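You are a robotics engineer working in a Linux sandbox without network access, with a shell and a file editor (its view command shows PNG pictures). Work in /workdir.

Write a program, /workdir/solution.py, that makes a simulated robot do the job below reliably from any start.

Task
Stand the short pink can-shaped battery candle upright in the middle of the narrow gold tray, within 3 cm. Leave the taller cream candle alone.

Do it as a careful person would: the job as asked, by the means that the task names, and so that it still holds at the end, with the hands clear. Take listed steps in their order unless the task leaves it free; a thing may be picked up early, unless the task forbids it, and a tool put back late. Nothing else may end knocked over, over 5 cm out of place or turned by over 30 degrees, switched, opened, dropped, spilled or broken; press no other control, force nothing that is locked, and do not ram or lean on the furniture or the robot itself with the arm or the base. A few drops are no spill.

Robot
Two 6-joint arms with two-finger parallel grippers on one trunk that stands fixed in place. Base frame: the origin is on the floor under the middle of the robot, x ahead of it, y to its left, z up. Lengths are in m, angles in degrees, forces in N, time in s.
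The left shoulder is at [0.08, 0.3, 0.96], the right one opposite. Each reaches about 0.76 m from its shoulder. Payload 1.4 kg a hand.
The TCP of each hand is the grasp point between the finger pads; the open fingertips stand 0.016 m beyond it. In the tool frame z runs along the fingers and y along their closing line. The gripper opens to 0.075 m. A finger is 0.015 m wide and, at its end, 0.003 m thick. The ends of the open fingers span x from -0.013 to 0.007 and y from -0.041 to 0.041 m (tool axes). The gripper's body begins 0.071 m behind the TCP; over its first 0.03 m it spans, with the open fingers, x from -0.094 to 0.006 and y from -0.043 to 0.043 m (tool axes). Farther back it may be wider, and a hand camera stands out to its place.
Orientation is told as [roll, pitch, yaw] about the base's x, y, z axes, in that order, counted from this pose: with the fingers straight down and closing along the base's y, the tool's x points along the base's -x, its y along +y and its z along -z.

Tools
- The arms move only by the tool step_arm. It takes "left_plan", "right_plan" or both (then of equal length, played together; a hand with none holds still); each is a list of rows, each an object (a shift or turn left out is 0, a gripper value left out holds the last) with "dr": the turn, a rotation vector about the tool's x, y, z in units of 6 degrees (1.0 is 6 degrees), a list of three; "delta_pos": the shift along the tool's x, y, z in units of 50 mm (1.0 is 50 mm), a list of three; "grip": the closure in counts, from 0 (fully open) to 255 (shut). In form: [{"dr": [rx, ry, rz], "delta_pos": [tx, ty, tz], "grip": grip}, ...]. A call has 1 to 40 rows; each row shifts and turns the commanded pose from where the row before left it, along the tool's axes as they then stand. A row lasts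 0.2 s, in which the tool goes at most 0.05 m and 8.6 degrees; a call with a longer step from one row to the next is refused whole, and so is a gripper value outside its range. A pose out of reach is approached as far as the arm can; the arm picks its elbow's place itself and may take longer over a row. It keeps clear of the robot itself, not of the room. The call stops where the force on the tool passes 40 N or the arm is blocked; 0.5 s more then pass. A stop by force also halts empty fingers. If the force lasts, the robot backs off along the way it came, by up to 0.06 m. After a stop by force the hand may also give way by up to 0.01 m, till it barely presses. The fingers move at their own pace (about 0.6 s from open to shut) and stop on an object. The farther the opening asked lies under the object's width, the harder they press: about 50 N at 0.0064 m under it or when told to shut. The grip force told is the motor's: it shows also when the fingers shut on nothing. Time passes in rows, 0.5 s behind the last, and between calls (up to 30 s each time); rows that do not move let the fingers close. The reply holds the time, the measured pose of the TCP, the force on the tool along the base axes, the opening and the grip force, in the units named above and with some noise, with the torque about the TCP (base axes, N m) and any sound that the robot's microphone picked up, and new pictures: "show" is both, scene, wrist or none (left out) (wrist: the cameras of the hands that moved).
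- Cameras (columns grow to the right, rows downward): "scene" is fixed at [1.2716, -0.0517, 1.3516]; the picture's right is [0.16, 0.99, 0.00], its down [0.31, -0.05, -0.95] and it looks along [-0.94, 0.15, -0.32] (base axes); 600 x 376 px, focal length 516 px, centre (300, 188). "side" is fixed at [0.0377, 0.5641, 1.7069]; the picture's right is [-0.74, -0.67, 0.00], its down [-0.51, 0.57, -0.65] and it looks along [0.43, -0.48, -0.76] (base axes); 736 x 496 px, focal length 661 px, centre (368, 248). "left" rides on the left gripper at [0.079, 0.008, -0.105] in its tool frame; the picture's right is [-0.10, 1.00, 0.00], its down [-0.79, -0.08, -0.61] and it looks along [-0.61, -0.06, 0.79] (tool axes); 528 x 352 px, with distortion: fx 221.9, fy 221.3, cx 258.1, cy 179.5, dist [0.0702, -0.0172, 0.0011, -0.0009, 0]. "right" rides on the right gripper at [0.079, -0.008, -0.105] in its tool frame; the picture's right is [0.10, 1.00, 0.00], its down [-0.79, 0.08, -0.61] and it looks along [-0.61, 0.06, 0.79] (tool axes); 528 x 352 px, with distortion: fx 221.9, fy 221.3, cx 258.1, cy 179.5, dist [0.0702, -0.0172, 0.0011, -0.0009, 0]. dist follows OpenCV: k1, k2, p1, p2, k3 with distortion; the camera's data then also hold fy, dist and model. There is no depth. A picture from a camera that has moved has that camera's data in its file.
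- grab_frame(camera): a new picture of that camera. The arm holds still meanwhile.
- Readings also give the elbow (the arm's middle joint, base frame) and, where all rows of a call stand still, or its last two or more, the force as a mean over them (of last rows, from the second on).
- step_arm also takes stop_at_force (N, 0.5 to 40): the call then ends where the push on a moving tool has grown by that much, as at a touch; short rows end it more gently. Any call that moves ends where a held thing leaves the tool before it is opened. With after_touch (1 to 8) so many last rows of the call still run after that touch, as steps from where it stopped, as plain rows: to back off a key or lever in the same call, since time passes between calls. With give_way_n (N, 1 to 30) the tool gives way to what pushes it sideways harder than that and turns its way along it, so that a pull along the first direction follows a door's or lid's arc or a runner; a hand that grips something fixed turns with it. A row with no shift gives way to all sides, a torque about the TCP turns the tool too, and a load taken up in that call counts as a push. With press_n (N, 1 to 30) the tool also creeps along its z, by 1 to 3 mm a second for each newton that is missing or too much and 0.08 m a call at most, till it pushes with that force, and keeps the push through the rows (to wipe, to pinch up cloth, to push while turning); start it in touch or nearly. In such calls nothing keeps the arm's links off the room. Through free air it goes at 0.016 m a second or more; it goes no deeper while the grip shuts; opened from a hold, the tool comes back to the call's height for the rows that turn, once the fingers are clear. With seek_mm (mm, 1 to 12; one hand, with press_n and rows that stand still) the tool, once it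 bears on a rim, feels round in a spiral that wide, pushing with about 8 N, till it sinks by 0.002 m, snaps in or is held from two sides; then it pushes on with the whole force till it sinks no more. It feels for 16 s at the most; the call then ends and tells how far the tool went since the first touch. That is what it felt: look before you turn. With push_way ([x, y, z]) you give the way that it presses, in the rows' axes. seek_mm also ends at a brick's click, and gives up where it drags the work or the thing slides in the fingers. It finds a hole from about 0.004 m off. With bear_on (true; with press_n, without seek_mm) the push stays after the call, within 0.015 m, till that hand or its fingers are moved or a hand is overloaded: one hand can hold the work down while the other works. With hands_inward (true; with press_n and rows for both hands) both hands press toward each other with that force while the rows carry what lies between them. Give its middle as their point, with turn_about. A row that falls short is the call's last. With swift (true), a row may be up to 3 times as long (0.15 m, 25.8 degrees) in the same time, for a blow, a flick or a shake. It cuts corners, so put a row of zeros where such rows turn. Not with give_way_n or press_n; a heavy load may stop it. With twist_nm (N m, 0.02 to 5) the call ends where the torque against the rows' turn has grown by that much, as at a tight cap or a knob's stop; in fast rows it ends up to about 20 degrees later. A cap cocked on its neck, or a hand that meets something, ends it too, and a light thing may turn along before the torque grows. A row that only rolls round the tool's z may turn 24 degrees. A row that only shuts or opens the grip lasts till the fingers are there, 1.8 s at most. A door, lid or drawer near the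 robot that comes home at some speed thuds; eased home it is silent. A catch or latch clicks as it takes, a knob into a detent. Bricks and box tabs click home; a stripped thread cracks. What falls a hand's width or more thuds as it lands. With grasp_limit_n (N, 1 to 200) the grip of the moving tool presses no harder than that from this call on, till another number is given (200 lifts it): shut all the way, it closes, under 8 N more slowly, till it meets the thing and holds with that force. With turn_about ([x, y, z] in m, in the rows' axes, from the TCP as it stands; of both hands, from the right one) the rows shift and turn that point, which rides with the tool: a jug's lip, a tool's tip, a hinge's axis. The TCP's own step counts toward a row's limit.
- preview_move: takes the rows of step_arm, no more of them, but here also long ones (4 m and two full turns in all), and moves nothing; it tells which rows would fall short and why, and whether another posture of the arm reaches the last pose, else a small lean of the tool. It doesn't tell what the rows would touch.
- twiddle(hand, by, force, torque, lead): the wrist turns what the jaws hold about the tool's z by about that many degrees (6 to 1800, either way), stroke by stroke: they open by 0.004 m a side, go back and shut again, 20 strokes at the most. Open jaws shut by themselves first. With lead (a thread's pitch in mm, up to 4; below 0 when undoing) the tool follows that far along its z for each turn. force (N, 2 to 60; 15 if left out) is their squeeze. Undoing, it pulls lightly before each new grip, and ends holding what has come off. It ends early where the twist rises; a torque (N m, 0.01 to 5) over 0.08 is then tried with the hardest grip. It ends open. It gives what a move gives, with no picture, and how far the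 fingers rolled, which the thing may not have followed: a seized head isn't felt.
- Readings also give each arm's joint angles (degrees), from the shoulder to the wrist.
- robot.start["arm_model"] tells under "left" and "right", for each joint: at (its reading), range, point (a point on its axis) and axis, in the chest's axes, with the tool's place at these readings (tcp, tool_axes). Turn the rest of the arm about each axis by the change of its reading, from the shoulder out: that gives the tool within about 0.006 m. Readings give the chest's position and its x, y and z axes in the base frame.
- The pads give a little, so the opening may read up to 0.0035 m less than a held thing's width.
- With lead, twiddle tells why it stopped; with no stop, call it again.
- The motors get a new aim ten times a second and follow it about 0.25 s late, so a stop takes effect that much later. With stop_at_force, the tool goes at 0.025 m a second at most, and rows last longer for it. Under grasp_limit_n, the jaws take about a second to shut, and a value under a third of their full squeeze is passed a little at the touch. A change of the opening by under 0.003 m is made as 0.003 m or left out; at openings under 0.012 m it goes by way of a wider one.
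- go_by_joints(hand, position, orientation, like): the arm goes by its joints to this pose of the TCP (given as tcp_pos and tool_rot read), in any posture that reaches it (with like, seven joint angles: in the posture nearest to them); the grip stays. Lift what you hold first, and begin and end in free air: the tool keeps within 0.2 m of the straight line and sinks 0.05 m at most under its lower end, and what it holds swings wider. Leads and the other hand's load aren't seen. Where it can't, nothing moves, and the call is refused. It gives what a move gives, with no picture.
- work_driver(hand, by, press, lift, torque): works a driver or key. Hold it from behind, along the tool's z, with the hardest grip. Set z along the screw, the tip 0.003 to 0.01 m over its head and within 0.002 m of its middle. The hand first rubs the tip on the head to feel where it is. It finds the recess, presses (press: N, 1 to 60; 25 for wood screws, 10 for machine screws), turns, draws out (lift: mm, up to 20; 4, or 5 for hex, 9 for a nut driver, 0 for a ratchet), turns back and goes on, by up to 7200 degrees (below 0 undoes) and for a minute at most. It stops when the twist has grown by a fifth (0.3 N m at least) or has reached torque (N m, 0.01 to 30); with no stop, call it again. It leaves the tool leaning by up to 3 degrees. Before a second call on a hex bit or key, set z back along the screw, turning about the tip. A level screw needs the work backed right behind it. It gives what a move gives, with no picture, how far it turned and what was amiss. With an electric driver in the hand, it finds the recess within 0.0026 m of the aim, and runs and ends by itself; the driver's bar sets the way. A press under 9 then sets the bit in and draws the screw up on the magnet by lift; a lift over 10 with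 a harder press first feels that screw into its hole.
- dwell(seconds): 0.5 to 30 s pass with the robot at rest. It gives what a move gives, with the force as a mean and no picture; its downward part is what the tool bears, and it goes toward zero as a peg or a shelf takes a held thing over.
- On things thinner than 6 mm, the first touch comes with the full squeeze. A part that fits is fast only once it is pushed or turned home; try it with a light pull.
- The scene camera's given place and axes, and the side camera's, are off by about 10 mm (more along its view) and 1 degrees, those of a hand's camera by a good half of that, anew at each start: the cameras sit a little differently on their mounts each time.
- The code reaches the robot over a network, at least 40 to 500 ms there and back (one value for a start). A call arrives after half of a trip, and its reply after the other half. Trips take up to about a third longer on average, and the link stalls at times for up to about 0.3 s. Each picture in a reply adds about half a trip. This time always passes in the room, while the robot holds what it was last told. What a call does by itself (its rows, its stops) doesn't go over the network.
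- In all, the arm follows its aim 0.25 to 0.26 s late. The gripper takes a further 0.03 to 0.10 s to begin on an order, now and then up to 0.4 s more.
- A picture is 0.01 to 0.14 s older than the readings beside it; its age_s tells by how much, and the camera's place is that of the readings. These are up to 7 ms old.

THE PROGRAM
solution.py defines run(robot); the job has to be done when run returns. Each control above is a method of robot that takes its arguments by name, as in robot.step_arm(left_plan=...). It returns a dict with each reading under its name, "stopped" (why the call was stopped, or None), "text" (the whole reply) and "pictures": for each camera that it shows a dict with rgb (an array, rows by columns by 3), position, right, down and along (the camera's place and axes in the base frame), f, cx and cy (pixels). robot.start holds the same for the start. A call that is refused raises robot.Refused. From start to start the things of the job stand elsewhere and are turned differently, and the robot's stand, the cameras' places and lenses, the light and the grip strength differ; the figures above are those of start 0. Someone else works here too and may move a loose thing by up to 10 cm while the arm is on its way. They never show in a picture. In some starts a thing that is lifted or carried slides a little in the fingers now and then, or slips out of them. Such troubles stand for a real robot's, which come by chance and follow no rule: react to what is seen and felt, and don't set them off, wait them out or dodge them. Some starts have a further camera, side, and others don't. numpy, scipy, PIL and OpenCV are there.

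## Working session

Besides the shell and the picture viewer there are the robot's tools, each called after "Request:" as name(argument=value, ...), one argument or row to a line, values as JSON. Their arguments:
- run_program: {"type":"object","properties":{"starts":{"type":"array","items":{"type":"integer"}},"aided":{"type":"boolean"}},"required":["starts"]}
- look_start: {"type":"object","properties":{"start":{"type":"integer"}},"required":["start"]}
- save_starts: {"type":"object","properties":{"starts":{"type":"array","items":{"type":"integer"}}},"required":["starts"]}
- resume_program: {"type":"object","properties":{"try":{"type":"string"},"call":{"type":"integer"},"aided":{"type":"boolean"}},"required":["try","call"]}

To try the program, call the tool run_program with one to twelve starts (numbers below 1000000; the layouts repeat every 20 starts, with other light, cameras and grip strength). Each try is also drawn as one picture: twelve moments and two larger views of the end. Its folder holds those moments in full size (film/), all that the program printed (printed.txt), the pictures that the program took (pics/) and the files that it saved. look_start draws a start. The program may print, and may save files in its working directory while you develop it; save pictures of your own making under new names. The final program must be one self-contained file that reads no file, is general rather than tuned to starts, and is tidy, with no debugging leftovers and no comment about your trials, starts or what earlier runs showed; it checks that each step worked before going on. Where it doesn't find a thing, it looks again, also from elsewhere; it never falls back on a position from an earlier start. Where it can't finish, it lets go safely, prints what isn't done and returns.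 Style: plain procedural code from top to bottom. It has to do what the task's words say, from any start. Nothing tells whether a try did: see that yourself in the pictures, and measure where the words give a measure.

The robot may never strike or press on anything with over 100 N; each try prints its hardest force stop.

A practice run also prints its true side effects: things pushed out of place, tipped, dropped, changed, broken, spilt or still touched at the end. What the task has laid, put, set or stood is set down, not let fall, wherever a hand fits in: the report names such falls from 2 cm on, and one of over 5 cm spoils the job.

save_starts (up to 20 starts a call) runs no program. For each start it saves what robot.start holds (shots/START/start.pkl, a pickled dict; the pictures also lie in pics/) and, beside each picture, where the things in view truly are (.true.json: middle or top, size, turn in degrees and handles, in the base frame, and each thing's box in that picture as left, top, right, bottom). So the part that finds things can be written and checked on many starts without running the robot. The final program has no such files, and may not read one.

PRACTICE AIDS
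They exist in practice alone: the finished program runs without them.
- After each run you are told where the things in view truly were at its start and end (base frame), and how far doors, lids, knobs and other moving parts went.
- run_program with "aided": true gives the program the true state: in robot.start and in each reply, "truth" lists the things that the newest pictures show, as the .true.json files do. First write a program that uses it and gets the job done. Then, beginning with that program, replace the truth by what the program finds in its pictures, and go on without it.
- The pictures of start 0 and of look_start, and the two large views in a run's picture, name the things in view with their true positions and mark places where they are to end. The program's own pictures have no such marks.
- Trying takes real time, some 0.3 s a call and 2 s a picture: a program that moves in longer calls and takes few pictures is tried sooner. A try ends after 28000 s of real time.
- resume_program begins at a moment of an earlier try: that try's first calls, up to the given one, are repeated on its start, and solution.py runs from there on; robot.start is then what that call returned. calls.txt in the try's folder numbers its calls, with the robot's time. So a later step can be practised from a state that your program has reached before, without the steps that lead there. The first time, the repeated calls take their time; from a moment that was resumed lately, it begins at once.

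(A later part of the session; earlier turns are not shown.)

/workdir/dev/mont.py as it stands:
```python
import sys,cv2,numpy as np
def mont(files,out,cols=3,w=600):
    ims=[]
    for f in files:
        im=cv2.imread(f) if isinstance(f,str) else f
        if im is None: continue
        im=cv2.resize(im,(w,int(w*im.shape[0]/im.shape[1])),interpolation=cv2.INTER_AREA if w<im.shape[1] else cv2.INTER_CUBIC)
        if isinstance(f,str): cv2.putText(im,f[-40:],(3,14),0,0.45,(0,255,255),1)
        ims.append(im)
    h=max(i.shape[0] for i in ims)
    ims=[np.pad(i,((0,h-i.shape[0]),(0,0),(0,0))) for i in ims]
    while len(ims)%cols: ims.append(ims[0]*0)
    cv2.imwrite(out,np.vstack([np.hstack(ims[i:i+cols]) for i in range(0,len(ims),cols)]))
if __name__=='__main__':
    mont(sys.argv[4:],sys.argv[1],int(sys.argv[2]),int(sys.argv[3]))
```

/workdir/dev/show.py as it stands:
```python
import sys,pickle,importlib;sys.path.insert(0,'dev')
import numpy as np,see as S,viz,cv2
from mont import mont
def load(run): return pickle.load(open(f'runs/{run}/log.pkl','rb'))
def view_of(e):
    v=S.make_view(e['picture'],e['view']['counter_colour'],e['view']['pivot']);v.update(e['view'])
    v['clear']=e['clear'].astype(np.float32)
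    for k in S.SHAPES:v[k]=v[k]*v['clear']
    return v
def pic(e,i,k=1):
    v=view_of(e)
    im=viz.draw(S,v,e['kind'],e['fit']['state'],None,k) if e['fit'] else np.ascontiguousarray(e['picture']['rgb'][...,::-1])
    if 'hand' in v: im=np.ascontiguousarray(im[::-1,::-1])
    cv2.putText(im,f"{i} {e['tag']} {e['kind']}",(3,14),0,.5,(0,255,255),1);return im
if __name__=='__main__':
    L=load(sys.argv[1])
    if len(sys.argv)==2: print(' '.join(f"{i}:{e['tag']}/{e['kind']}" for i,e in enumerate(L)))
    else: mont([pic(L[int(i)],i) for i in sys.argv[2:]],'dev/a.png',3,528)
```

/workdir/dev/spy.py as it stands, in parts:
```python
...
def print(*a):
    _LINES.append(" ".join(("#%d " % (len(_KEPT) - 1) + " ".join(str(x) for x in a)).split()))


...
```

Request:
run_program(
  starts=[16,0,3,5,6,7,8,9],
  aided=true,
)

```text
start 16: the program ran to its end; ended at 148 s after 123 calls; force stops 0; side effects: none; picture: runs/008_start16/film.png
truly, at the start (base frame, m): battery candle middle [0.606, -0.219, 0.976], turned 64.0 degrees; candle tray top [0.585, 0.166, 0.924], turned -86.0 degrees; gold candle tray middle [0.585, 0.166, 0.929], turned -86.0 degrees; pink candle button middle [0.619, -0.226, 1.01], slid to -0.0 (shut 0.0, open 0.002); battery candle middle [0.68, -0.331, 0.993], turned -90.0 degrees; cream candle button middle [0.665, -0.331, 1.045], slid to -0.0 (shut 0.0, open 0.002); sponge middle [0.82, -0.4, 0.936]
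truly, at the end (base frame, m): battery candle middle [0.589, 0.167, 0.98], turned 122.0 degrees; candle tray top [0.585, 0.166, 0.924], turned -86.0 degrees; cream candle button middle [0.665, -0.331, 1.045], slid to -0.0 (shut 0.0, open 0.002)
truly, parts that move: pink candle button slides from 0 (shut) to 2 (open) mm: -0 at the start, -0 to -0 on the way, -0 at the end; cream candle button slides from 0 (shut) to 2 (open) mm: -0 at the start, -0 to -0 on the way, -0 at the end; purple gift box lid turns from 0 (shut) to 115 (open) degrees: 0.1 at the start, 0.1 to 0.1 on the way, 0.1 at the end; spray bottle trigger turns from 0 (shut) to 20 (open) degrees: -0 at the start, -0 to -0 on the way, -0 at the end
#86 Done: the pink candle stands in the middle of the gold tray.

start 0: the program ran to its end; ended at 140 s after 90 calls; force stops 0; side effects: none; picture: runs/008_start0/film.png
truly, at the start (base frame, m): battery candle middle [0.547, 0.086, 0.976], turned -49.0 degrees; candle tray top [0.514, 0.351, 0.924], turned -103.0 degrees; gold candle tray middle [0.514, 0.351, 0.929], turned -103.0 degrees; pink candle button middle [0.536, 0.076, 1.01], slid to -0.0 (shut 0.0, open 0.002); battery candle middle [0.58, -0.092, 0.993], turned -90.0 degrees; cream candle button middle [0.565, -0.092, 1.045], slid to -0.0 (shut 0.0, open 0.002); sponge middle [0.72, -0.4, 0.936]
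truly, at the end (base frame, m): battery candle middle [0.52, 0.353, 0.98], turned -22.0 degrees; candle tray top [0.514, 0.351, 0.924], turned -103.0 degrees; pink candle button middle [0.515, 0.339, 1.014], slid to -0.0 (shut 0.0, open 0.002); gold candle tray middle [0.514, 0.351, 0.929], turned -103.0 degrees
truly, parts that move: pink candle button slides from 0 (shut) to 2 (open) mm: -0 at the start, -0 to -0 on the way, -0 at the end; cream candle button slides from 0 (shut) to 2 (open) mm: -0 at the start, -0 to -0 on the way, -0 at the end; purple gift box lid turns from 0 (shut) to 115 (open) degrees: 0.1 at the start, 0.1 to 0.1 on the way, 0.1 at the end
#66 Done: the pink candle stands in the middle of the gold tray.

start 3: the program ran to its end; ended at 170 s after 129 calls; force stops 0; side effects: none; picture: runs/008_start3/film.png
truly, at the start (base frame, m): battery candle middle [0.501, -0.182, 0.976], turned -58.0 degrees; candle tray top [0.578, 0.239, 0.924], turned -92.0 degrees; pink candle button middle [0.488, -0.19, 1.01], slid to -0.0 (shut 0.0, open 0.002); gold candle tray middle [0.578, 0.239, 0.929], turned -92.0 degrees; battery candle middle [0.666, -0.3, 0.993], turned -90.0 degrees; cream candle button middle [0.651, -0.3, 1.045], slid to -0.0 (shut 0.0, open 0.002)
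truly, at the end (base frame, m): battery candle middle [0.582, 0.24, 0.98], turned -17.0 degrees; candle tray top [0.578, 0.239, 0.924], turned -92.0 degrees; pink candle button middle [0.578, 0.225, 1.014], slid to -0.0 (shut 0.0, open 0.002); cream candle button middle [0.651, -0.3, 1.045], slid to -0.0 (shut 0.0, open 0.002)
truly, parts that move: pink candle button slides from 0 (shut) to 2 (open) mm: -0 at the start, -0 to -0 on the way, -0 at the end; cream candle button slides from 0 (shut) to 2 (open) mm: -0 at the start, -0 to -0 on the way, -0 at the end; purple gift box lid turns from 0 (shut) to 115 (open) degrees: 0.1 at the start, 0.1 to 0.1 on the way, 0.1 at the end
#98 Done: the pink candle stands in the middle of the gold tray.

start 5: the program ran to its end; ended at 144 s after 115 calls; force stops 0; side effects: none; picture: runs/008_start5/film.png
truly, at the start (base frame, m): battery candle middle [0.467, -0.017, 0.976], turned -92.0 degrees; candle tray top [0.582, 0.265, 0.924], turned -98.0 degrees; gold candle tray middle [0.582, 0.265, 0.929], turned -98.0 degrees; pink candle button middle [0.452, -0.017, 1.01], slid to -0.0 (shut 0.0, open 0.002); battery candle middle [0.58, -0.097, 0.993], turned -90.0 degrees; cream candle button middle [0.565, -0.097, 1.045], slid to -0.0 (shut 0.0, open 0.002); sponge middle [0.72, -0.2, 0.936]
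truly, at the end (base frame, m): battery candle middle [0.588, 0.266, 0.98], turned -56.0 degrees; candle tray top [0.582, 0.265, 0.924], turned -98.0 degrees; pink candle button middle [0.575, 0.258, 1.014], slid to -0.0 (shut 0.0, open 0.002); gold candle tray middle [0.582, 0.265, 0.929], turned -98.0 degrees
truly, parts that move: pink candle button slides from 0 (shut) to 2 (open) mm: -0 at the start, -0 to -0 on the way, -0 at the end; cream candle button slides from 0 (shut) to 2 (open) mm: -0 at the start, -0 to -0 on the way, -0 at the end; purple gift box lid turns from 0 (shut) to 115 (open) degrees: 0.1 at the start, 0.1 to 0.1 on the way, 0.1 at the end
#78 Done: the pink candle stands in the middle of the gold tray.

start 6: the program ran to its end; ended at 265 s after 179 calls; force stops 0; side effects: none; picture: runs/008_start6/film.png
truly, at the start (base frame, m): battery candle middle [0.551, -0.119, 0.976], turned 172.0 degrees; candle tray top [0.542, 0.08, 0.924], turned 53.0 degrees; battery candle middle [0.574, -0.25, 0.993], turned -90.0 degrees; cream candle button middle [0.559, -0.25, 1.045], slid to -0.0 (shut 0.0, open 0.002); gold candle tray middle [0.542, 0.08, 0.929], turned 53.0 degrees; pink candle button middle [0.553, -0.104, 1.01], slid to -0.0 (shut 0.0, open 0.002)
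truly, at the end (base frame, m): battery candle middle [0.543, 0.084, 0.98], turned -170.0 degrees; candle tray top [0.541, 0.084, 0.924], turned 51.0 degrees; cream candle button middle [0.559, -0.25, 1.045], slid to -0.0 (shut 0.0, open 0.002); battery candle middle [0.574, -0.25, 0.993], turned -90.0 degrees
truly, parts that move: cream candle button slides from 0 (shut) to 2 (open) mm: -0 at the start, -0 to -0 on the way, -0 at the end; pink candle button slides from 0 (shut) to 2 (open) mm: -0 at the start, -0 to -0 on the way, -0 at the end; purple gift box lid turns from 0 (shut) to 115 (open) degrees: 0.1 at the start, 0.1 to 0.1 on the way, 0.1 at the end
#115 Done: the pink candle stands in the middle of the gold tray.

start 7: the program ran to its end; ended at 81 s after 70 calls; force stops 0; side effects: none; picture: runs/008_start7/film.png
truly, at the start (base frame, m): battery candle middle [0.514, 0.036, 0.976], turned -68.0 degrees; candle tray top [0.396, 0.228, 0.924], turned 114.0 degrees; gold candle tray middle [0.396, 0.228, 0.929], turned 114.0 degrees; pink candle button middle [0.5, 0.03, 1.01], slid to -0.0 (shut 0.0, open 0.002); orange-handled panda mug middle [0.717, 0.245, 0.96], turned -90.0 degrees; cream candle button middle [0.515, -0.077, 1.045], slid to -0.0 (shut 0.0, open 0.002); battery candle middle [0.53, -0.077, 0.993], turned -90.0 degrees; sponge middle [0.67, -0.4, 0.936]
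truly, at the end (base frame, m): battery candle middle [0.404, 0.229, 0.98], turned -29.0 degrees; candle tray top [0.398, 0.228, 0.924], turned 114.0 degrees; pink candle button middle [0.396, 0.216, 1.014], slid to -0.0 (shut 0.0, open 0.002); gold candle tray middle [0.398, 0.228, 0.929], turned 114.0 degrees
truly, parts that move: pink candle button slides from 0 (shut) to 2 (open) mm: -0 at the start, -0 to -0 on the way, -0 at the end; cream candle button slides from 0 (shut) to 2 (open) mm: -0 at the start, -0 to -0 on the way, -0 at the end; purple gift box lid turns from 0 (shut) to 115 (open) degrees: 0.1 at the start, 0.1 to 0.1 on the way, 0.1 at the end
#51 Done: the pink candle stands in the middle of the gold tray.

start 8: the program ran to its end; ended at 114 s after 86 calls; force stops 0; side effects: none; picture: runs/008_start8/film.png
truly, at the start (base frame, m): battery candle middle [0.506, -0.031, 0.976], turned -40.0 degrees; candle tray top [0.506, 0.165, 0.924], turned 113.0 degrees; gold candle tray middle [0.506, 0.165, 0.929], turned 113.0 degrees; pink candle button middle [0.496, -0.043, 1.01], slid to -0.0 (shut 0.0, open 0.002); orange-handled panda mug middle [0.717, 0.295, 0.96], turned -90.0 degrees; purple gift box lid middle [0.699, 0.12, 1.036], turned to 0.1 degrees (shut 0.0, open 115.0); gift box middle [0.705, 0.12, 0.977], turned -90.0 degrees; cream candle button middle [0.59, -0.2, 1.045], slid to -0.0 (shut 0.0, open 0.002)
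truly, at the end (base frame, m): battery candle middle [0.511, 0.165, 0.98], turned -21.0 degrees; candle tray top [0.506, 0.165, 0.924], turned 113.0 degrees; pink candle button middle [0.505, 0.151, 1.014], slid to -0.0 (shut 0.0, open 0.002); cream candle button middle [0.59, -0.2, 1.045], slid to -0.0 (shut 0.0, open 0.002); gold candle tray middle [0.506, 0.165, 0.929], turned 113.0 degrees
truly, parts that move: pink candle button slides from 0 (shut) to 2 (open) mm: -0 at the start, -0 to -0 on the way, -0 at the end; purple gift box lid turns from 0 (shut) to 115 (open) degrees: 0.1 at the start, 0.1 to 0.1 on the way, 0.1 at the end; cream candle button slides from 0 (shut) to 2 (open) mm: -0 at the start, -0 to -0 on the way, -0 at the end; spray bottle trigger turns from 0 (shut) to 20 (open) degrees: -0 at the start, -0 to -0 on the way, -0 at the end
#66 Done: the pink candle stands in the middle of the gold tray.

start 9: the program ran to its end; ended at 89 s after 70 calls; force stops 0; side effects: none; picture: runs/008_start9/film.png
truly, at the start (base frame, m): battery candle middle [0.575, -0.077, 0.976], turned 17.0 degrees; candle tray top [0.519, 0.175, 0.924], turned 131.0 degrees; gold candle tray middle [0.519, 0.175, 0.929], turned 131.0 degrees; pink candle button middle [0.579, -0.091, 1.01], slid to -0.0 (shut 0.0, open 0.002); battery candle middle [0.697, -0.2, 0.993], turned -90.0 degrees; cream candle button middle [0.682, -0.2, 1.045], slid to -0.0 (shut 0.0, open 0.002)
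truly, at the end (base frame, m): battery candle middle [0.527, 0.172, 0.98], turned 31.0 degrees; candle tray top [0.519, 0.175, 0.924], turned 131.0 degrees; pink candle button middle [0.535, 0.159, 1.014], slid to -0.0 (shut 0.0, open 0.002); gold candle tray middle [0.519, 0.175, 0.929], turned 131.0 degrees
truly, parts that move: pink candle button slides from 0 (shut) to 2 (open) mm: -0 at the start, -0 to -0 on the way, -0 at the end; cream candle button slides from 0 (shut) to 2 (open) mm: -0 at the start, -0 to -0 on the way, -0 at the end; purple gift box lid turns from 0 (shut) to 115 (open) degrees: 0.1 at the start, 0.1 to 0.1 on the way, 0.1 at the end
#51 Done: the pink candle stands in the middle of the gold tray.
```

Request:
run_program(
  starts=[10,11,12,13,17,18,19],
  aided=true,
)

```text
start 10: the program ran to its end; ended at 404 s after 200 calls; force stops 0; side effects: none; picture: runs/009_start10/film.png
truly, at the start (base frame, m): battery candle middle [0.603, -0.081, 0.976], turned -133.0 degrees; candle tray top [0.685, 0.132, 0.924], turned 104.0 degrees; battery candle middle [0.68, -0.193, 0.993], turned -90.0 degrees; pink candle button middle [0.592, -0.071, 1.01], slid to -0.0 (shut 0.0, open 0.002); cream candle button middle [0.665, -0.193, 1.045], slid to -0.0 (shut 0.0, open 0.002); gold candle tray middle [0.685, 0.132, 0.929], turned 104.0 degrees
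truly, at the end (base frame, m): battery candle middle [0.603, -0.081, 0.976], turned -133.0 degrees; candle tray top [0.685, 0.132, 0.924], turned 104.0 degrees
truly, parts that move: pink candle button slides from 0 (shut) to 2 (open) mm: -0 at the start, -0 to -0 on the way, -0 at the end; cream candle button slides from 0 (shut) to 2 (open) mm: -0 at the start, -0 to -0 on the way, -0 at the end; purple gift box lid turns from 0 (shut) to 115 (open) degrees: 0.1 at the start, 0.1 to 0.1 on the way, 0.1 at the end
#155 Not done: the pink candle doesn't stand in the middle of the gold tray.

start 11: the program ran to its end; ended at 134 s after 98 calls; force stops 0; side effects: none; picture: runs/009_start11/film.png
truly, at the start (base frame, m): battery candle middle [0.558, 0.144, 0.976], turned 30.0 degrees; candle tray top [0.523, 0.402, 0.924], turned -69.0 degrees; gold candle tray middle [0.523, 0.402, 0.929], turned -69.0 degrees; pink candle button middle [0.566, 0.131, 1.01], slid to -0.0 (shut 0.0, open 0.002); battery candle middle [0.63, -0.058, 0.993], turned -90.0 degrees; cream candle button middle [0.615, -0.058, 1.045], slid to -0.0 (shut 0.0, open 0.002)
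truly, at the end (base frame, m): battery candle middle [0.527, 0.403, 0.98], turned 41.0 degrees; candle tray top [0.523, 0.402, 0.924], turned -69.0 degrees; pink candle button middle [0.537, 0.391, 1.014], slid to -0.0 (shut 0.0, open 0.002); gold candle tray middle [0.523, 0.402, 0.929], turned -69.0 degrees
truly, parts that move: pink candle button slides from 0 (shut) to 2 (open) mm: -0 at the start, -0 to -0 on the way, -0 at the end; cream candle button slides from 0 (shut) to 2 (open) mm: -0 at the start, -0 to -0 on the way, -0 at the end; purple gift box lid turns from 0 (shut) to 115 (open) degrees: 0.1 at the start, 0.1 to 0.1 on the way, 0.1 at the end
#69 Done: the pink candle stands in the middle of the gold tray.

start 12: the program ran to its end; ended at 98 s after 80 calls; force stops 0; side effects: none; picture: runs/009_start12/film.png
truly, at the start (base frame, m): battery candle middle [0.593, -0.112, 0.976], turned 62.0 degrees; candle tray top [0.615, 0.079, 0.924], turned 82.0 degrees; battery candle middle [0.633, -0.3, 0.993], turned -90.0 degrees; cream candle button middle [0.618, -0.3, 1.045], slid to -0.0 (shut 0.0, open 0.002); pink candle button middle [0.606, -0.119, 1.01], slid to -0.0 (shut 0.0, open 0.002); gold candle tray middle [0.615, 0.079, 0.929], turned 82.0 degrees
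truly, at the end (base frame, m): battery candle middle [0.62, 0.077, 0.98], turned 78.0 degrees; candle tray top [0.615, 0.079, 0.924], turned 82.0 degrees; cream candle button middle [0.618, -0.3, 1.045], slid to -0.0 (shut 0.0, open 0.002); battery candle middle [0.633, -0.3, 0.993], turned -90.0 degrees
truly, parts that move: cream candle button slides from 0 (shut) to 2 (open) mm: -0 at the start, -0 to -0 on the way, -0 at the end; pink candle button slides from 0 (shut) to 2 (open) mm: -0 at the start, -0 to -0 on the way, -0 at the end; purple gift box lid turns from 0 (shut) to 115 (open) degrees: 0.1 at the start, 0.1 to 0.1 on the way, 0.1 at the end
#61 Done: the pink candle stands in the middle of the gold tray.

start 13: the program ran to its end; ended at 156 s after 127 calls; force stops 0; side effects: none; picture: runs/009_start13/film.png
truly, at the start (base frame, m): battery candle middle [0.627, -0.115, 0.976], turned 28.0 degrees; candle tray top [0.577, 0.147, 0.924], turned 72.0 degrees; gold candle tray middle [0.577, 0.147, 0.929], turned 72.0 degrees; pink candle button middle [0.634, -0.128, 1.01], slid to -0.0 (shut 0.0, open 0.002); battery candle middle [0.691, -0.25, 0.993], turned -90.0 degrees; cream candle button middle [0.676, -0.25, 1.045], slid to -0.0 (shut 0.0, open 0.002); sponge middle [0.72, -0.4, 0.936]
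truly, at the end (base frame, m): battery candle middle [0.58, 0.147, 0.98], turned 66.0 degrees; candle tray top [0.577, 0.147, 0.924], turned 72.0 degrees
truly, parts that move: pink candle button slides from 0 (shut) to 2 (open) mm: -0 at the start, -0 to -0 on the way, -0 at the end; cream candle button slides from 0 (shut) to 2 (open) mm: -0 at the start, -0 to -0 on the way, -0 at the end; purple gift box lid turns from 0 (shut) to 115 (open) degrees: 0.1 at the start, 0.1 to 0.1 on the way, 0.1 at the end; spray bottle trigger turns from 0 (shut) to 20 (open) degrees: -0 at the start, -0 to -0 on the way, -0 at the end
#97 Done: the pink candle stands in the middle of the gold tray.

start 17: the program ran to its end; ended at 130 s after 96 calls; force stops 0; side effects: none; picture: runs/009_start17/film.png
truly, at the start (base frame, m): battery candle middle [0.627, -0.185, 0.976], turned -5.0 degrees; candle tray top [0.615, 0.042, 0.924], turned -83.0 degrees; pink candle button middle [0.626, -0.2, 1.01], slid to -0.0 (shut 0.0, open 0.002); battery candle middle [0.68, -0.394, 0.993], turned -90.0 degrees; cream candle button middle [0.665, -0.394, 1.045], slid to -0.0 (shut 0.0, open 0.002); gold candle tray middle [0.615, 0.042, 0.929], turned -83.0 degrees
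truly, at the end (base frame, m): battery candle middle [0.622, 0.045, 0.98], turned 24.0 degrees; candle tray top [0.616, 0.042, 0.924], turned -83.0 degrees; cream candle button middle [0.665, -0.394, 1.045], slid to -0.0 (shut 0.0, open 0.002)
truly, parts that move: pink candle button slides from 0 (shut) to 2 (open) mm: -0 at the start, -0 to -0 on the way, -0 at the end; cream candle button slides from 0 (shut) to 2 (open) mm: -0 at the start, -0 to -0 on the way, -0 at the end; purple gift box lid turns from 0 (shut) to 115 (open) degrees: 0.1 at the start, 0.1 to 0.1 on the way, 0.1 at the end
#71 Done: the pink candle stands in the middle of the gold tray.

start 18: the program ran to its end; ended at 410 s after 238 calls; force stops 0; side effects: none; picture: runs/009_start18/film.png
truly, at the start (base frame, m): battery candle middle [0.556, -0.152, 0.976], turned 12.0 degrees; candle tray top [0.554, 0.07, 0.924], turned -151.0 degrees; battery candle middle [0.58, -0.41, 0.993], turned -90.0 degrees; pink candle button middle [0.559, -0.167, 1.01], slid to -0.0 (shut 0.0, open 0.002); cream candle button middle [0.565, -0.41, 1.045], slid to -0.0 (shut 0.0, open 0.002); gold candle tray middle [0.554, 0.07, 0.929], turned -151.0 degrees; sponge middle [0.72, -0.4, 0.936]
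truly, at the end (base frame, m): battery candle middle [0.564, 0.078, 0.98], turned 33.0 degrees; candle tray top [0.554, 0.07, 0.924], turned -151.0 degrees; cream candle button middle [0.565, -0.41, 1.045], slid to -0.0 (shut 0.0, open 0.002); battery candle middle [0.58, -0.41, 0.993], turned -90.0 degrees
truly, parts that move: pink candle button slides from 0 (shut) to 2 (open) mm: -0 at the start, -0 to -0 on the way, -0 at the end; cream candle button slides from 0 (shut) to 2 (open) mm: -0 at the start, -0 to -0 on the way, -0 at the end; purple gift box lid turns from 0 (shut) to 115 (open) degrees: 0.1 at the start, 0.1 to 0.1 on the way, 0.1 at the end; spray bottle trigger turns from 0 (shut) to 20 (open) degrees: -0 at the start, -0 to -0 on the way, -0 at the end
#187 Not done: the pink candle doesn't stand in the middle of the gold tray.

start 19: the program ran to its end; ended at 90 s after 70 calls; force stops 0; side effects: none; picture: runs/009_start19/film.png
truly, at the start (base frame, m): battery candle middle [0.365, -0.242, 0.976], turned 96.0 degrees; candle tray top [0.417, 0.094, 0.924], turned -76.0 degrees; gold candle tray middle [0.417, 0.094, 0.929], turned -76.0 degrees; cream candle button middle [0.444, -0.3, 1.045], slid to -0.0 (shut 0.0, open 0.002); pink candle button middle [0.38, -0.24, 1.01], slid to -0.0 (shut 0.0, open 0.002); battery candle middle [0.459, -0.3, 0.993], turned -90.0 degrees; orange-handled panda mug middle [0.717, 0.195, 0.96], turned -90.0 degrees; artificial tulip middle [0.686, 0.616, 0.935], turned -90.0 degrees
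truly, at the end (base frame, m): battery candle middle [0.424, 0.088, 0.98], turned 126.0 degrees; candle tray top [0.417, 0.094, 0.924], turned -76.0 degrees; cream candle button middle [0.444, -0.3, 1.045], slid to -0.0 (shut 0.0, open 0.002); battery candle middle [0.459, -0.3, 0.993], turned -90.0 degrees; pink candle button middle [0.436, 0.096, 1.014], slid to -0.0 (shut 0.0, open 0.002)
truly, parts that move: cream candle button slides from 0 (shut) to 2 (open) mm: -0 at the start, -0 to -0 on the way, -0 at the end; pink candle button slides from 0 (shut) to 2 (open) mm: -0 at the start, -0 to -0 on the way, -0 at the end; purple gift box lid turns from 0 (shut) to 115 (open) degrees: 0.1 at the start, 0.1 to 0.1 on the way, 0.1 at the end
#52 Done: the pink candle stands in the middle of the gold tray.
```

```bash
cd /workdir && cat > dev/brief.py <<'EOF'
import sys,re,glob
# short account of each run: plans, losses, slips, landing
for pat in sys.argv[1:]:
  for d in sorted(glob.glob(f'runs/{pat}*')):
    try: L=open(d+'/debug.txt').read().split('\n')
    except: continue
    print('==',d); g=None; nin=0; last=''
    for i,l in enumerate(L):
        w=l.split()
        if len(w)<2: continue
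        if w[1]=='in': nin+=1; last=l; continue
        if nin: print('   in x%d'%nin, last[:60] if last.split()[2]!='5' else ''); nin=0
        if w[1] in('pink','tray','cream'):
            e=[float(x) for x in re.findall(r'-?[\d.]+',l[l.index('['):l.index(']')])]
            if max(map(abs,e))>25: print('  BAD',l[:110])
            continue
        if w[1][:2] in('go','dn'):
            n=float(w[3])
            nxt=L[i+1].split()
            if g and abs(n-g)>5: print('  SLID %.0f->'%g,l[:110])
            elif len(nxt)>1 and nxt[1][:2] not in('go','dn'): print('  ',l[:110])
            g=n; continue
        if w[1]=='PLAN': g=None
        print('  ',l[:130] if 'Done' not in l else 'Done')
EOF
python3 dev/brief.py 008
```

```text
== runs/008_start0
   #11 PLAN left tray lean 40 cost 0.0 pull 0.03 cream 0.069 [0. 0.]
   in x1 #12 in 0 [2.3 4.9 4.4] E [ 3.3 0.6 -2.5] m0.89 v1.00 u0.7 es
   #13 lost pink m0.12 v0.95 u1.4
   #25 PLAN left tray lean 40 cost 0.0 pull 0.03 cream 0.137 [0. 0.]
   in x9 
   #64 dn grip 60.5 h0.71 foot [ 2.7 -3.4 7.6] true [ 3.1 -4.4 5. ] 3 m0.93 v0.55 u0.6 w 70.4/43 q3 95 F [2 2 4]
   #66 verify [ 1.7 -2.3 3. ] tilt 0.8 m0.80 m0.99 v0.73 u0.6
   Done
== runs/008_start16
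   #11 PLAN right [540. -40. 920.] lean 40 cost 0.2 pull 0.03 cream 0.040 [-20. 0.]
   in x7 
   #31 dn grip 60.1 h0.81 foot [-207.6 58.1 5.6] true [-203.6 55.6 1. ] 2 m0.94 v0.78 u0.6 w 71.1/49 q3 66 F [5 2
   #43 PLAN left tray lean 45 cost 0.0 pull 0.03 cream 0.233 [0. 0.]
   in x9 
   #84 dn grip 61.4 h0.71 foot [-0.2 -3.1 6. ] true [ 0.8 -3.1 5. ] 1 m0.86 v0.56 u0.7 w 70.6/46 q3 75 F [ 6 -1 1
   #86 verify [ 0.6 -1.7 2.2] tilt 1.0 m0.75 m0.99 v0.43 u0.4
   Done
== runs/008_start3
   #11 no cream 0.10974660865756375
   #23 PLAN right [520. 0. 920.] lean 40 cost 0.0 pull 0.03 cream 0.092 [0. 0.]
   in x9 
   #47 dn grip 60.7 h0.74 foot [-248.9 60. 6.6] true [-241.9 57.6 1. ] 1 m0.93 v0.68 u0.7 w 71.2/49 q3 63 F [6 4 
   #59 PLAN left tray lean 40 cost 0.0 pull 0.03 cream 0.237 [0. 0.]
   in x7 
   #96 dn grip 58.9 h0.75 foot [-0.5 -2.5 8.5] true [ 1.1 -4. 6. ] 3 m0.93 v0.57 u0.3 w 70.4/45 q3 74 F [ 5 -2 3]
   #98 verify [ 0.7 -2.6 2.1] tilt 0.9 m0.81 m0.98 v0.72 u1.2
   Done
== runs/008_start5
   #11 PLAN left tray lean 40 cost 0.0 pull 0.03 cream 0.077 [0. 0.]
   in x7 
   #21 dn grip 80.7 h0.78 foot [-285.6 98.7 0.9] true [-283.7 98.5 -0. ] 0 unseen w 71.1/51 q3 68 F [ 4 -4 3]
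   #33 PLAN left tray lean 40 cost 0.0 pull 0.03 cream 0.085 [0. 0.]
   in x12 
   #76 dn grip 61.9 h0.67 foot [ 0.3 -2.8 6.8] true [ 1.6 -5.9 4. ] 0 m0.94 v0.39 u0.4 w 71.1/52 q3 72 F [ 5 -1 2
   #78 verify [ 1. -0.1 4.7] tilt 0.2 m0.67 m0.99 v0.71 u1.4
   Done
== runs/008_start6
   #11 PLAN right tray lean 53 cost 0.2 pull 0.03 cream 0.041 [0. 0.]
   in x9 
   #24 dn grip 83.3 h0.73 foot [-171.1 -127.4 7.5] true [-164.4 -119.2 1. ] 1 m0.63 v0.68 u2.0 w 70.7/47 q3 90 F 
   #36 PLAN left tray lean 55 cost 0.5 pull 0.03 cream 0.051 [0. 0.]
   in x8 
   #47 go1 grip 61.5 h0.83 foot [-163.6 -95.9 34. ] true [-161.3 -99.6 33. ] 0 unseen w 71.0/49 q3 48 F [ 1 -2 -4
   #47 !! 119.6 stopped in row 4 (left hand): the held thing left the tool; the commanded pose is now the measured one []
   #59 PLAN left tray lean 50 cost 0.0 pull 0.03 cream 0.077 [0. 0.]
   in x6 
   #67 go1 grip 78.4 h0.73 foot [-157.5 -68.3 15.1] true [-156.8 -71.1 12. ] 3 unseen w 70.4/47 q3 31 F [-1 1 -3]
   #67 !! 173.7 stopped in row 3 (left hand): the held thing left the tool; the commanded pose is now the measured one []
   #79 PLAN left tray lean 48 cost 0.0 pull 0.03 cream 0.088 [0. 0.]
   in x8 
   #113 dn grip 86.2 h0.68 foot [ 0.8 -2.5 7.7] true [ 0.4 -2.2 5. ] 1 m1.00 v0.38 u0.2 w 71.0/50 q3 70 F [ 6 -3 
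   #115 verify [0.8 0.1 3.1] tilt 0.7 m0.79 m0.99 v0.48 u0.8
   Done
== runs/008_start7
   #11 PLAN left tray lean 40 cost 0.3 pull 0.03 cream 0.035 [-20. 0.]
   in x8 
   #49 dn grip 62.1 h0.54 foot [0.5 1.9 4.9] true [-1.4 -5.9 4. ] 1 m0.97 v0.53 u1.4 w 71.0/46 q3 116 F [-1 0 4]
   #51 verify [-1.5 -2.8 2.4] tilt 0.8 m0.70 m0.91 v0.62 u0.9
   Done
== runs/008_start8
   #11 PLAN left tray lean 40 cost 0.0 pull 0.03 cream 0.118 [0. 0.]
   in x1 #12 in 0 [-1.4 -0.6 1.4] E [1.3 4.7 0.2] m0.94 v1.00 u0.7 es
   #13 lost pink m0.49 v1.00 u6.4
   #25 PLAN left tray lean 49 cost 0.0 pull 0.03 cream 0.078 [0. 0.]
   in x6 
   #64 dn grip 61.0 h0.58 foot [-2.2 -2.9 6.5] true [-0.6 -4.1 5. ] 2 m0.94 v0.45 u0.4 w 70.6/50 q3 101 F [ 2 -1 
   #66 verify [1.5 0.9 4.6] tilt 1.3 m0.65 m0.99 v0.47 u0.6
   Done
== runs/008_start9
   #11 PLAN left tray lean 54 cost 0.4 pull 0.03 cream 0.099 [0. 0.]
   in x6 
  SLID 61-> #25 go1 grip 66.2 h0.77 foot [-109. 70.6 24. ] true [-108.7 71.9 22. ] 1 m0.95 v0.22 u0.8 w 70.5/47 q3 81 F [ 
   #49 dn grip 66.5 h0.66 foot [-5.2 -4.5 6.9] true [-6.1 -4. 5. ] 2 m0.79 v0.38 u0.2 w 70.5/46 q3 104 F [ 4 -1 3
   #51 verify [-4.4 -2.1 2.1] tilt 1.0 m0.63 m0.98 v0.28 u0.7
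   Done
```

```bash
cd /workdir && head -12 runs/009_start10/debug.txt | cut -c1-150; python3 dev/brief.py 009_start18 009_start13 009_start17 009_start11| cut -c1-130 | head -60; grep -n "go\|dn" runs/008_start6/debug.txt | tail -16 | cut -c1-110; python3 dev/show.py 009_start10 0 1 12
```

```text
#3 pink [-5.7 7.4] support 2.59 {3: 2.0, 2: 1.8, 1: 1.7, 0: 1.3}
#7 tray [-0.7 -4.4] support 2.66 {3: 1.4, 2: 1.9, 1: 1.7, 0: 1.8}
#11 cream [8.8 8.7] support 1.09 {2: 1.9, 0: 1.1}
#11 PLAN left tray lean 59 cost 1.2 pull 0.03 cream 0.072 [0. 0.]
#12 lost pink m0.49 v0.48 u1.3
#16 pink [-3.7 10.3] support 2.65 {3: 2.0, 2: 1.8, 1: 1.8, 0: 1.2}
#20 tray [-1.7 -4.6] support 2.84 {3: 1.4, 2: 2.0, 1: 1.8, 0: 1.9}
#24 cream [ 3.7 12.2] support 0.91 {2: 1.9}
#24 PLAN left tray lean 59 cost 1.2 pull 0.03 cream 0.067 [0. 0.]
#25 lost pink m0.33 v0.50 u1.9
#29 pink [-1.9 8.5] support 2.71 {3: 2.0, 2: 1.8, 1: 1.8, 0: 1.3}
#33 tray [-2.3 -2.9] support 2.78 {3: 1.4, 2: 2.0, 1: 1.8, 0: 1.9}
== runs/009_start18
   #11 PLAN right tray lean 54 cost 0.4 pull 0.03 cream 0.138 [0. 0.]
   in x6 
   #43 dn grip 59.7 h0.60 foot [8.6 1.9 7. ] true [11.2 2. 5. ] 2 m0.96 v0.34 u0.6 w 70.9/47 q3 52 F [5 4 3]
   #44 lost tray m0.38 v0.07 u0.9
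   #56 PLAN left tray lean 40 cost 0.0 pull 0.03 cream 0.350 [0. 0.]
   #57 lost pink m0.40 v1.00 u0.7
   #69 PLAN left tray lean 40 cost 0.0 pull 0.03 cream 0.353 [0. 0.]
   #70 lost pink m0.36 v1.00 u0.5
   #82 PLAN left tray lean 40 cost 0.0 pull 0.03 cream 0.356 [0. 0.]
   #83 lost pink m0.39 v1.00 u0.7
   #95 PLAN left tray lean 40 cost 0.0 pull 0.03 cream 0.356 [0. 0.]
   #96 lost pink m0.37 v1.00 u0.5
   #108 PLAN left tray lean 40 cost 0.0 pull 0.03 cream 0.357 [0. 0.]
   #109 lost pink m0.38 v1.00 u0.8
   #121 PLAN left tray lean 40 cost 0.0 pull 0.03 cream 0.358 [0. 0.]
   #122 lost pink m0.37 v1.00 u0.8
   #134 PLAN left tray lean 40 cost 0.0 pull 0.03 cream 0.357 [0. 0.]
   #135 lost pink m0.39 v1.00 u0.6
   #147 PLAN left tray lean 40 cost 0.0 pull 0.03 cream 0.359 [0. 0.]
   #148 lost pink m0.37 v1.00 u0.4
   #160 PLAN left tray lean 40 cost 0.0 pull 0.03 cream 0.360 [0. 0.]
   #161 lost pink m0.41 v1.00 u0.7
   #173 PLAN left tray lean 40 cost 0.0 pull 0.03 cream 0.359 [0. 0.]
   #174 lost pink m0.39 v1.00 u0.7
   #186 PLAN left tray lean 40 cost 0.0 pull 0.03 cream 0.361 [0. 0.]
   #187 lost pink m0.36 v1.00 u0.8
   #187 Not done: the pink candle doesn't stand in the middle of the gold tray.
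== runs/009_start13
   #11 no cream 0.1636974661074181
   #23 PLAN right [476. -60. 920.] lean 45 cost 0.0 pull 0.03 cream 0.047 [0. 0.]
   in x6 
   #44 dn grip 60.0 h0.84 foot [-232.8 29.1 1.8] true [-231.6 25.7 2. ] 3 m0.90 v0.59 u0.7 w 70.6/44 q3 98 F [4 3
  BAD #56 cream [ 92.1 -366.9] support 0.42 {0: 1.5}
   #56 PLAN left tray lean 40 cost 0.0 pull 0.03 cream 0.548 [0. 0.]
   in x7 
   #95 dn grip 61.6 h0.61 foot [ 1. -2.6 5.1] true [ 0.9 -2.9 5. ] 1 m0.99 v0.47 u0.5 w 70.7/45 q3 62 F [ 6 -2 2]
   #97 verify [ 0.9 -0.1 2.6] tilt 1.0 m0.77 m0.99 v0.81 u1.1
   Done
== runs/009_start17
   #11 PLAN right tray lean 61 cost 1.7 pull 0.03 cream 0.115 [0. 0.]
   in x1 #12 in 0 [ 0.4 -14.7 -12.3] E [ 1.3 -1.2 0.7] m0.81 v0.37 u0
   #13 lost pink m0.08 v1.00 u1.2
   #25 PLAN right tray lean 61 cost 1.7 pull 0.03 cream 0.060 [0. 0.]
   in x10 
   #69 dn grip 66.9 h0.57 foot [ 2.2 -3.9 5.9] true [ 2.1 -6.4 4. ] 0 m0.86 v0.47 u0.6 w 70.5/47 q3 51 F [7 4 2]
   #71 verify [ 3.1 -5.8 2. ] tilt 1.3 m0.89 m1.00 v0.16 u0.3
   Done
== runs/009_start11
   #11 PLAN left tray lean 40 cost 0.0 pull 0.03 cream 0.107 [0. 0.]
   in x7 
   #21 go1 grip 69.4 h0.76 foot [-198.9 62. 31.4] true [-195.6 65.6 31. ] 0 m0.90 v0.21 u0.7 w 70.6/44 q3 73 F [ 
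   #21 !! 55.6 stopped in row 6 (left hand): the held thing left the tool; the commanded pose is now the measured one []
   #33 PLAN left tray lean 40 cost 0.0 pull 0.03 cream 0.189 [0. 0.]
   in x6 
  SLID 60-> #51 go1 grip 68.0 h0.76 foot [-77.1 32.8 27.2] true [-76.7 34.6 27. ] 3 m0.97 v0.25 u0.2 w 70.6/44 q3 88 F [-1
   #67 dn grip 66.7 h0.70 foot [-0.4 -2.6 7.4] true [-0.5 -4.1 5. ] 1 m0.97 v0.53 u0.4 w 70.6/44 q3 80 F [3 2 2]
   #69 verify [-0.1 -1.1 2.3] tilt 0.5 m0.88 m0.98 v0.80 u1.1
   Done
58:#88 go0 grip 86.0 h0.74 foot [-155.4 -74.3 1.5] true [-154.9 -76.3 0. ] 0 unseen w 71.0/50 q3 35 F [-11 9 -
59:#89 go1 grip 86.3 h0.70 foot [-155.1 -58.4 10.8] true [-155.1 -64. 9. ] 2 unseen w 71.0/50 q3 34 F [ 2 0 -4
60:#90 go1 grip 86.8 h0.75 foot [-154.4 -48. 33.1] true [-155.6 -53.2 32. ] 2 unseen w 71.0/50 q3 31 F [ 0 0 -
61:#91 go1 grip 86.4 h0.75 foot [-135.5 -38.4 31.9] true [-139.9 -44.2 31. ] 2 unseen w 71.0/49 q3 40 F [ 8 -6
62:#93 go1 grip 86.9 h0.76 foot [-113.3 -43.8 30.1] true [-117.8 -39.6 29. ] 2 m0.52 v0.06 u0.6 w 71.0/50 q3 4
63:#95 go1 grip 86.6 h0.74 foot [-92.6 -35.1 30.1] true [-96.7 -30.7 29. ] 2 m1.00 v0.19 u0.4 w 71.0/50 q3 51 
64:#97 go1 grip 86.0 h0.74 foot [-77.1 -27.6 29.9] true [-77.1 -23.6 29. ] 1 m1.00 v0.25 u0.3 w 71.0/49 q3 57 
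65:#99 go1 grip 86.7 h0.72 foot [-57.7 -20.2 32.5] true [-57.7 -18. 30. ] 1 m1.00 v0.30 u0.7 w 71.0/49 q3 58 F
66:#101 go1 grip 86.5 h0.71 foot [-39. -10.4 29.7] true [-39.2 -9.3 27. ] 2 m0.99 v0.34 u0.4 w 71.0/49 q3 60 F
67:#103 go1 grip 86.5 h0.70 foot [-17.8 -4.5 30.9] true [-17.8 -4.6 28. ] 1 m1.00 v0.35 u0.2 w 71.0/50 q3 62 F
68:#105 go1 grip 85.8 h0.76 foot [ 0.8 1.6 30.4] true [ 0. -0. 27.] 1 m1.00 v0.35 u0.3 w 71.0/49 q3 63 F [ 1 -
69:#107 dn grip 86.0 h0.71 foot [ 0.7 0.7 23.7] true [ 0.6 -0.8 20. ] 1 m1.00 v0.36 u0.5 w 71.0/49 q3 64 F [ 4
70:#109 dn grip 86.4 h0.70 foot [ 0.9 -1.5 16.6] true [ 1.2 -1.6 13. ] 1 m1.00 v0.36 u0.4 w 71.0/49 q3 66 F [ 
71:#111 dn grip 86.3 h0.70 foot [ 0.4 -0.5 8.7] true [ 0.6 -0.8 5. ] 2 m1.00 v0.39 u0.4 w 71.0/49 q3 69 F [ 6 
72:#113 dn grip 86.2 h0.68 foot [ 0.8 -2.5 7.7] true [ 0.4 -2.2 5. ] 1 m1.00 v0.38 u0.2 w 71.0/50 q3 70 F [ 6 
74:#115 Done: the pink candle stands in the middle of the gold tray.
```

View /workdir/dev/a.png

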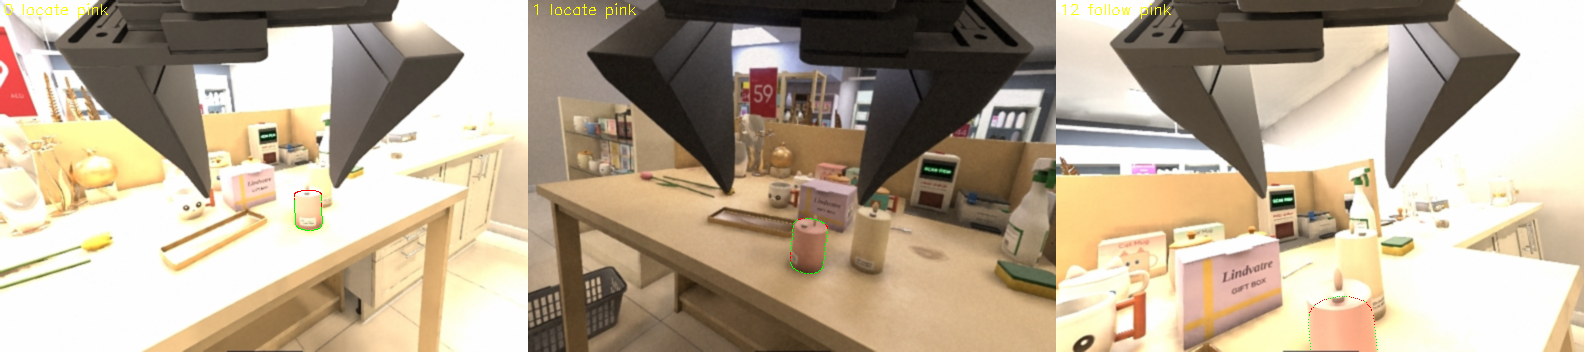

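```bash
cd /workdir && python3 - <<'EOF'
import sys,glob,pickle;sys.path.insert(0,'dev')
import numpy as np
for d in sorted(glob.glob('runs/00[689]_*'),key=lambda d:int(d.split('start')[1])):
    L=pickle.load(open(d+'/log.pkl','rb'))
    out=[]
    for e in L[:4]:
        c=e['view']['counter_colour'];g=np.exp(c[2])-4;r=np.exp(c[2]+c[0])-4;b=np.exp(c[2]-c[1])-4
        out.append('%3d %3d %3d s%.2f'%(r,g,b,(e['picture']['rgb'][...,0]>=250).mean()))
    print(d[5:].ljust(12),' | '.join(out))
EOF
python3 dev/show.py 009_start18 0 1 44 45 57 42
```

```text
008_start0   214 191 149 s0.02 | 193 172 137 s0.01 | 197 174 132 s0.00 | 169 146 112 s0.00
006_start1   233 183 133 s0.12 | 198 168 125 s0.01 | 200 167 124 s0.00 | 179 156 116 s0.00
006_start2   191 161 121 s0.00 | 185 158 122 s0.00 | 178 147 106 s0.00 | 184 158 118 s0.00
008_start3   199 170 130 s0.00 | 173 150 118 s0.00 | 180 156 118 s0.00 | 192 159 120 s0.00
006_start4   247 203 150 s0.19 | 211 174 131 s0.02 | 183 145  98 s0.00 | 183 158 116 s0.00
008_start5   205 167 121 s0.02 | 183 156 120 s0.00 | 184 153 111 s0.00 | 183 154 114 s0.00
008_start6   196 169 130 s0.00 | 202 169 127 s0.02 | 182 151 109 s0.00 | 173 145 105 s0.00
008_start7   196 171 132 s0.01 | 207 163 122 s0.01 | 195 166 120 s0.00 | 183 159 119 s0.00
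008_start8   189 152 105 s0.01 | 172 144 107 s0.00 | 198 159 111 s0.00 | 181 153 110 s0.00
008_start9   188 159 120 s0.00 | 188 156 117 s0.00 | 172 145 108 s0.00 | 179 150 109 s0.00
009_start10  254 254 205 s0.59 | 209 176 137 s0.00 | 185 146 103 s0.00 | 190 164 123 s0.00
009_start11  224 184 132 s0.03 | 221 185 143 s0.01 | 184 152 110 s0.00 | 201 165 122 s0.01
009_start12  157 130  93 s0.00 | 175 149 115 s0.00 | 172 148 108 s0.00 | 188 147 102 s0.00
009_start13  190 159 121 s0.00 | 185 156 117 s0.00 | 179 154 114 s0.00 | 164 137  98 s0.00
006_start14  202 167 123 s0.02 | 185 158 122 s0.00 | 163 136  98 s0.00 | 168 139 100 s0.00
006_start15  193 159 121 s0.01 | 195 167 129 s0.01 | 209 173 127 s0.00 | 199 165 124 s0.00
008_start16  218 184 138 s0.05 | 177 145 109 s0.00 | 172 141  99 s0.00 | 185 152 108 s0.00
006_start16  218 184 138 s0.05 | 178 145 109 s0.00 | 172 141  99 s0.00 | 185 152 108 s0.00
009_start17  219 189 144 s0.01 | 230 193 152 s0.03 | 195 164 120 s0.00 | 203 170 126 s0.00
009_start18  254 235 185 s0.34 | 170 147 117 s0.00 | 173 144 107 s0.00 | 186 148 107 s0.00
009_start19  217 181 134 s0.06 | 187 159 124 s0.00 | 203 170 125 s0.00 | 191 155 113 s0.00
```

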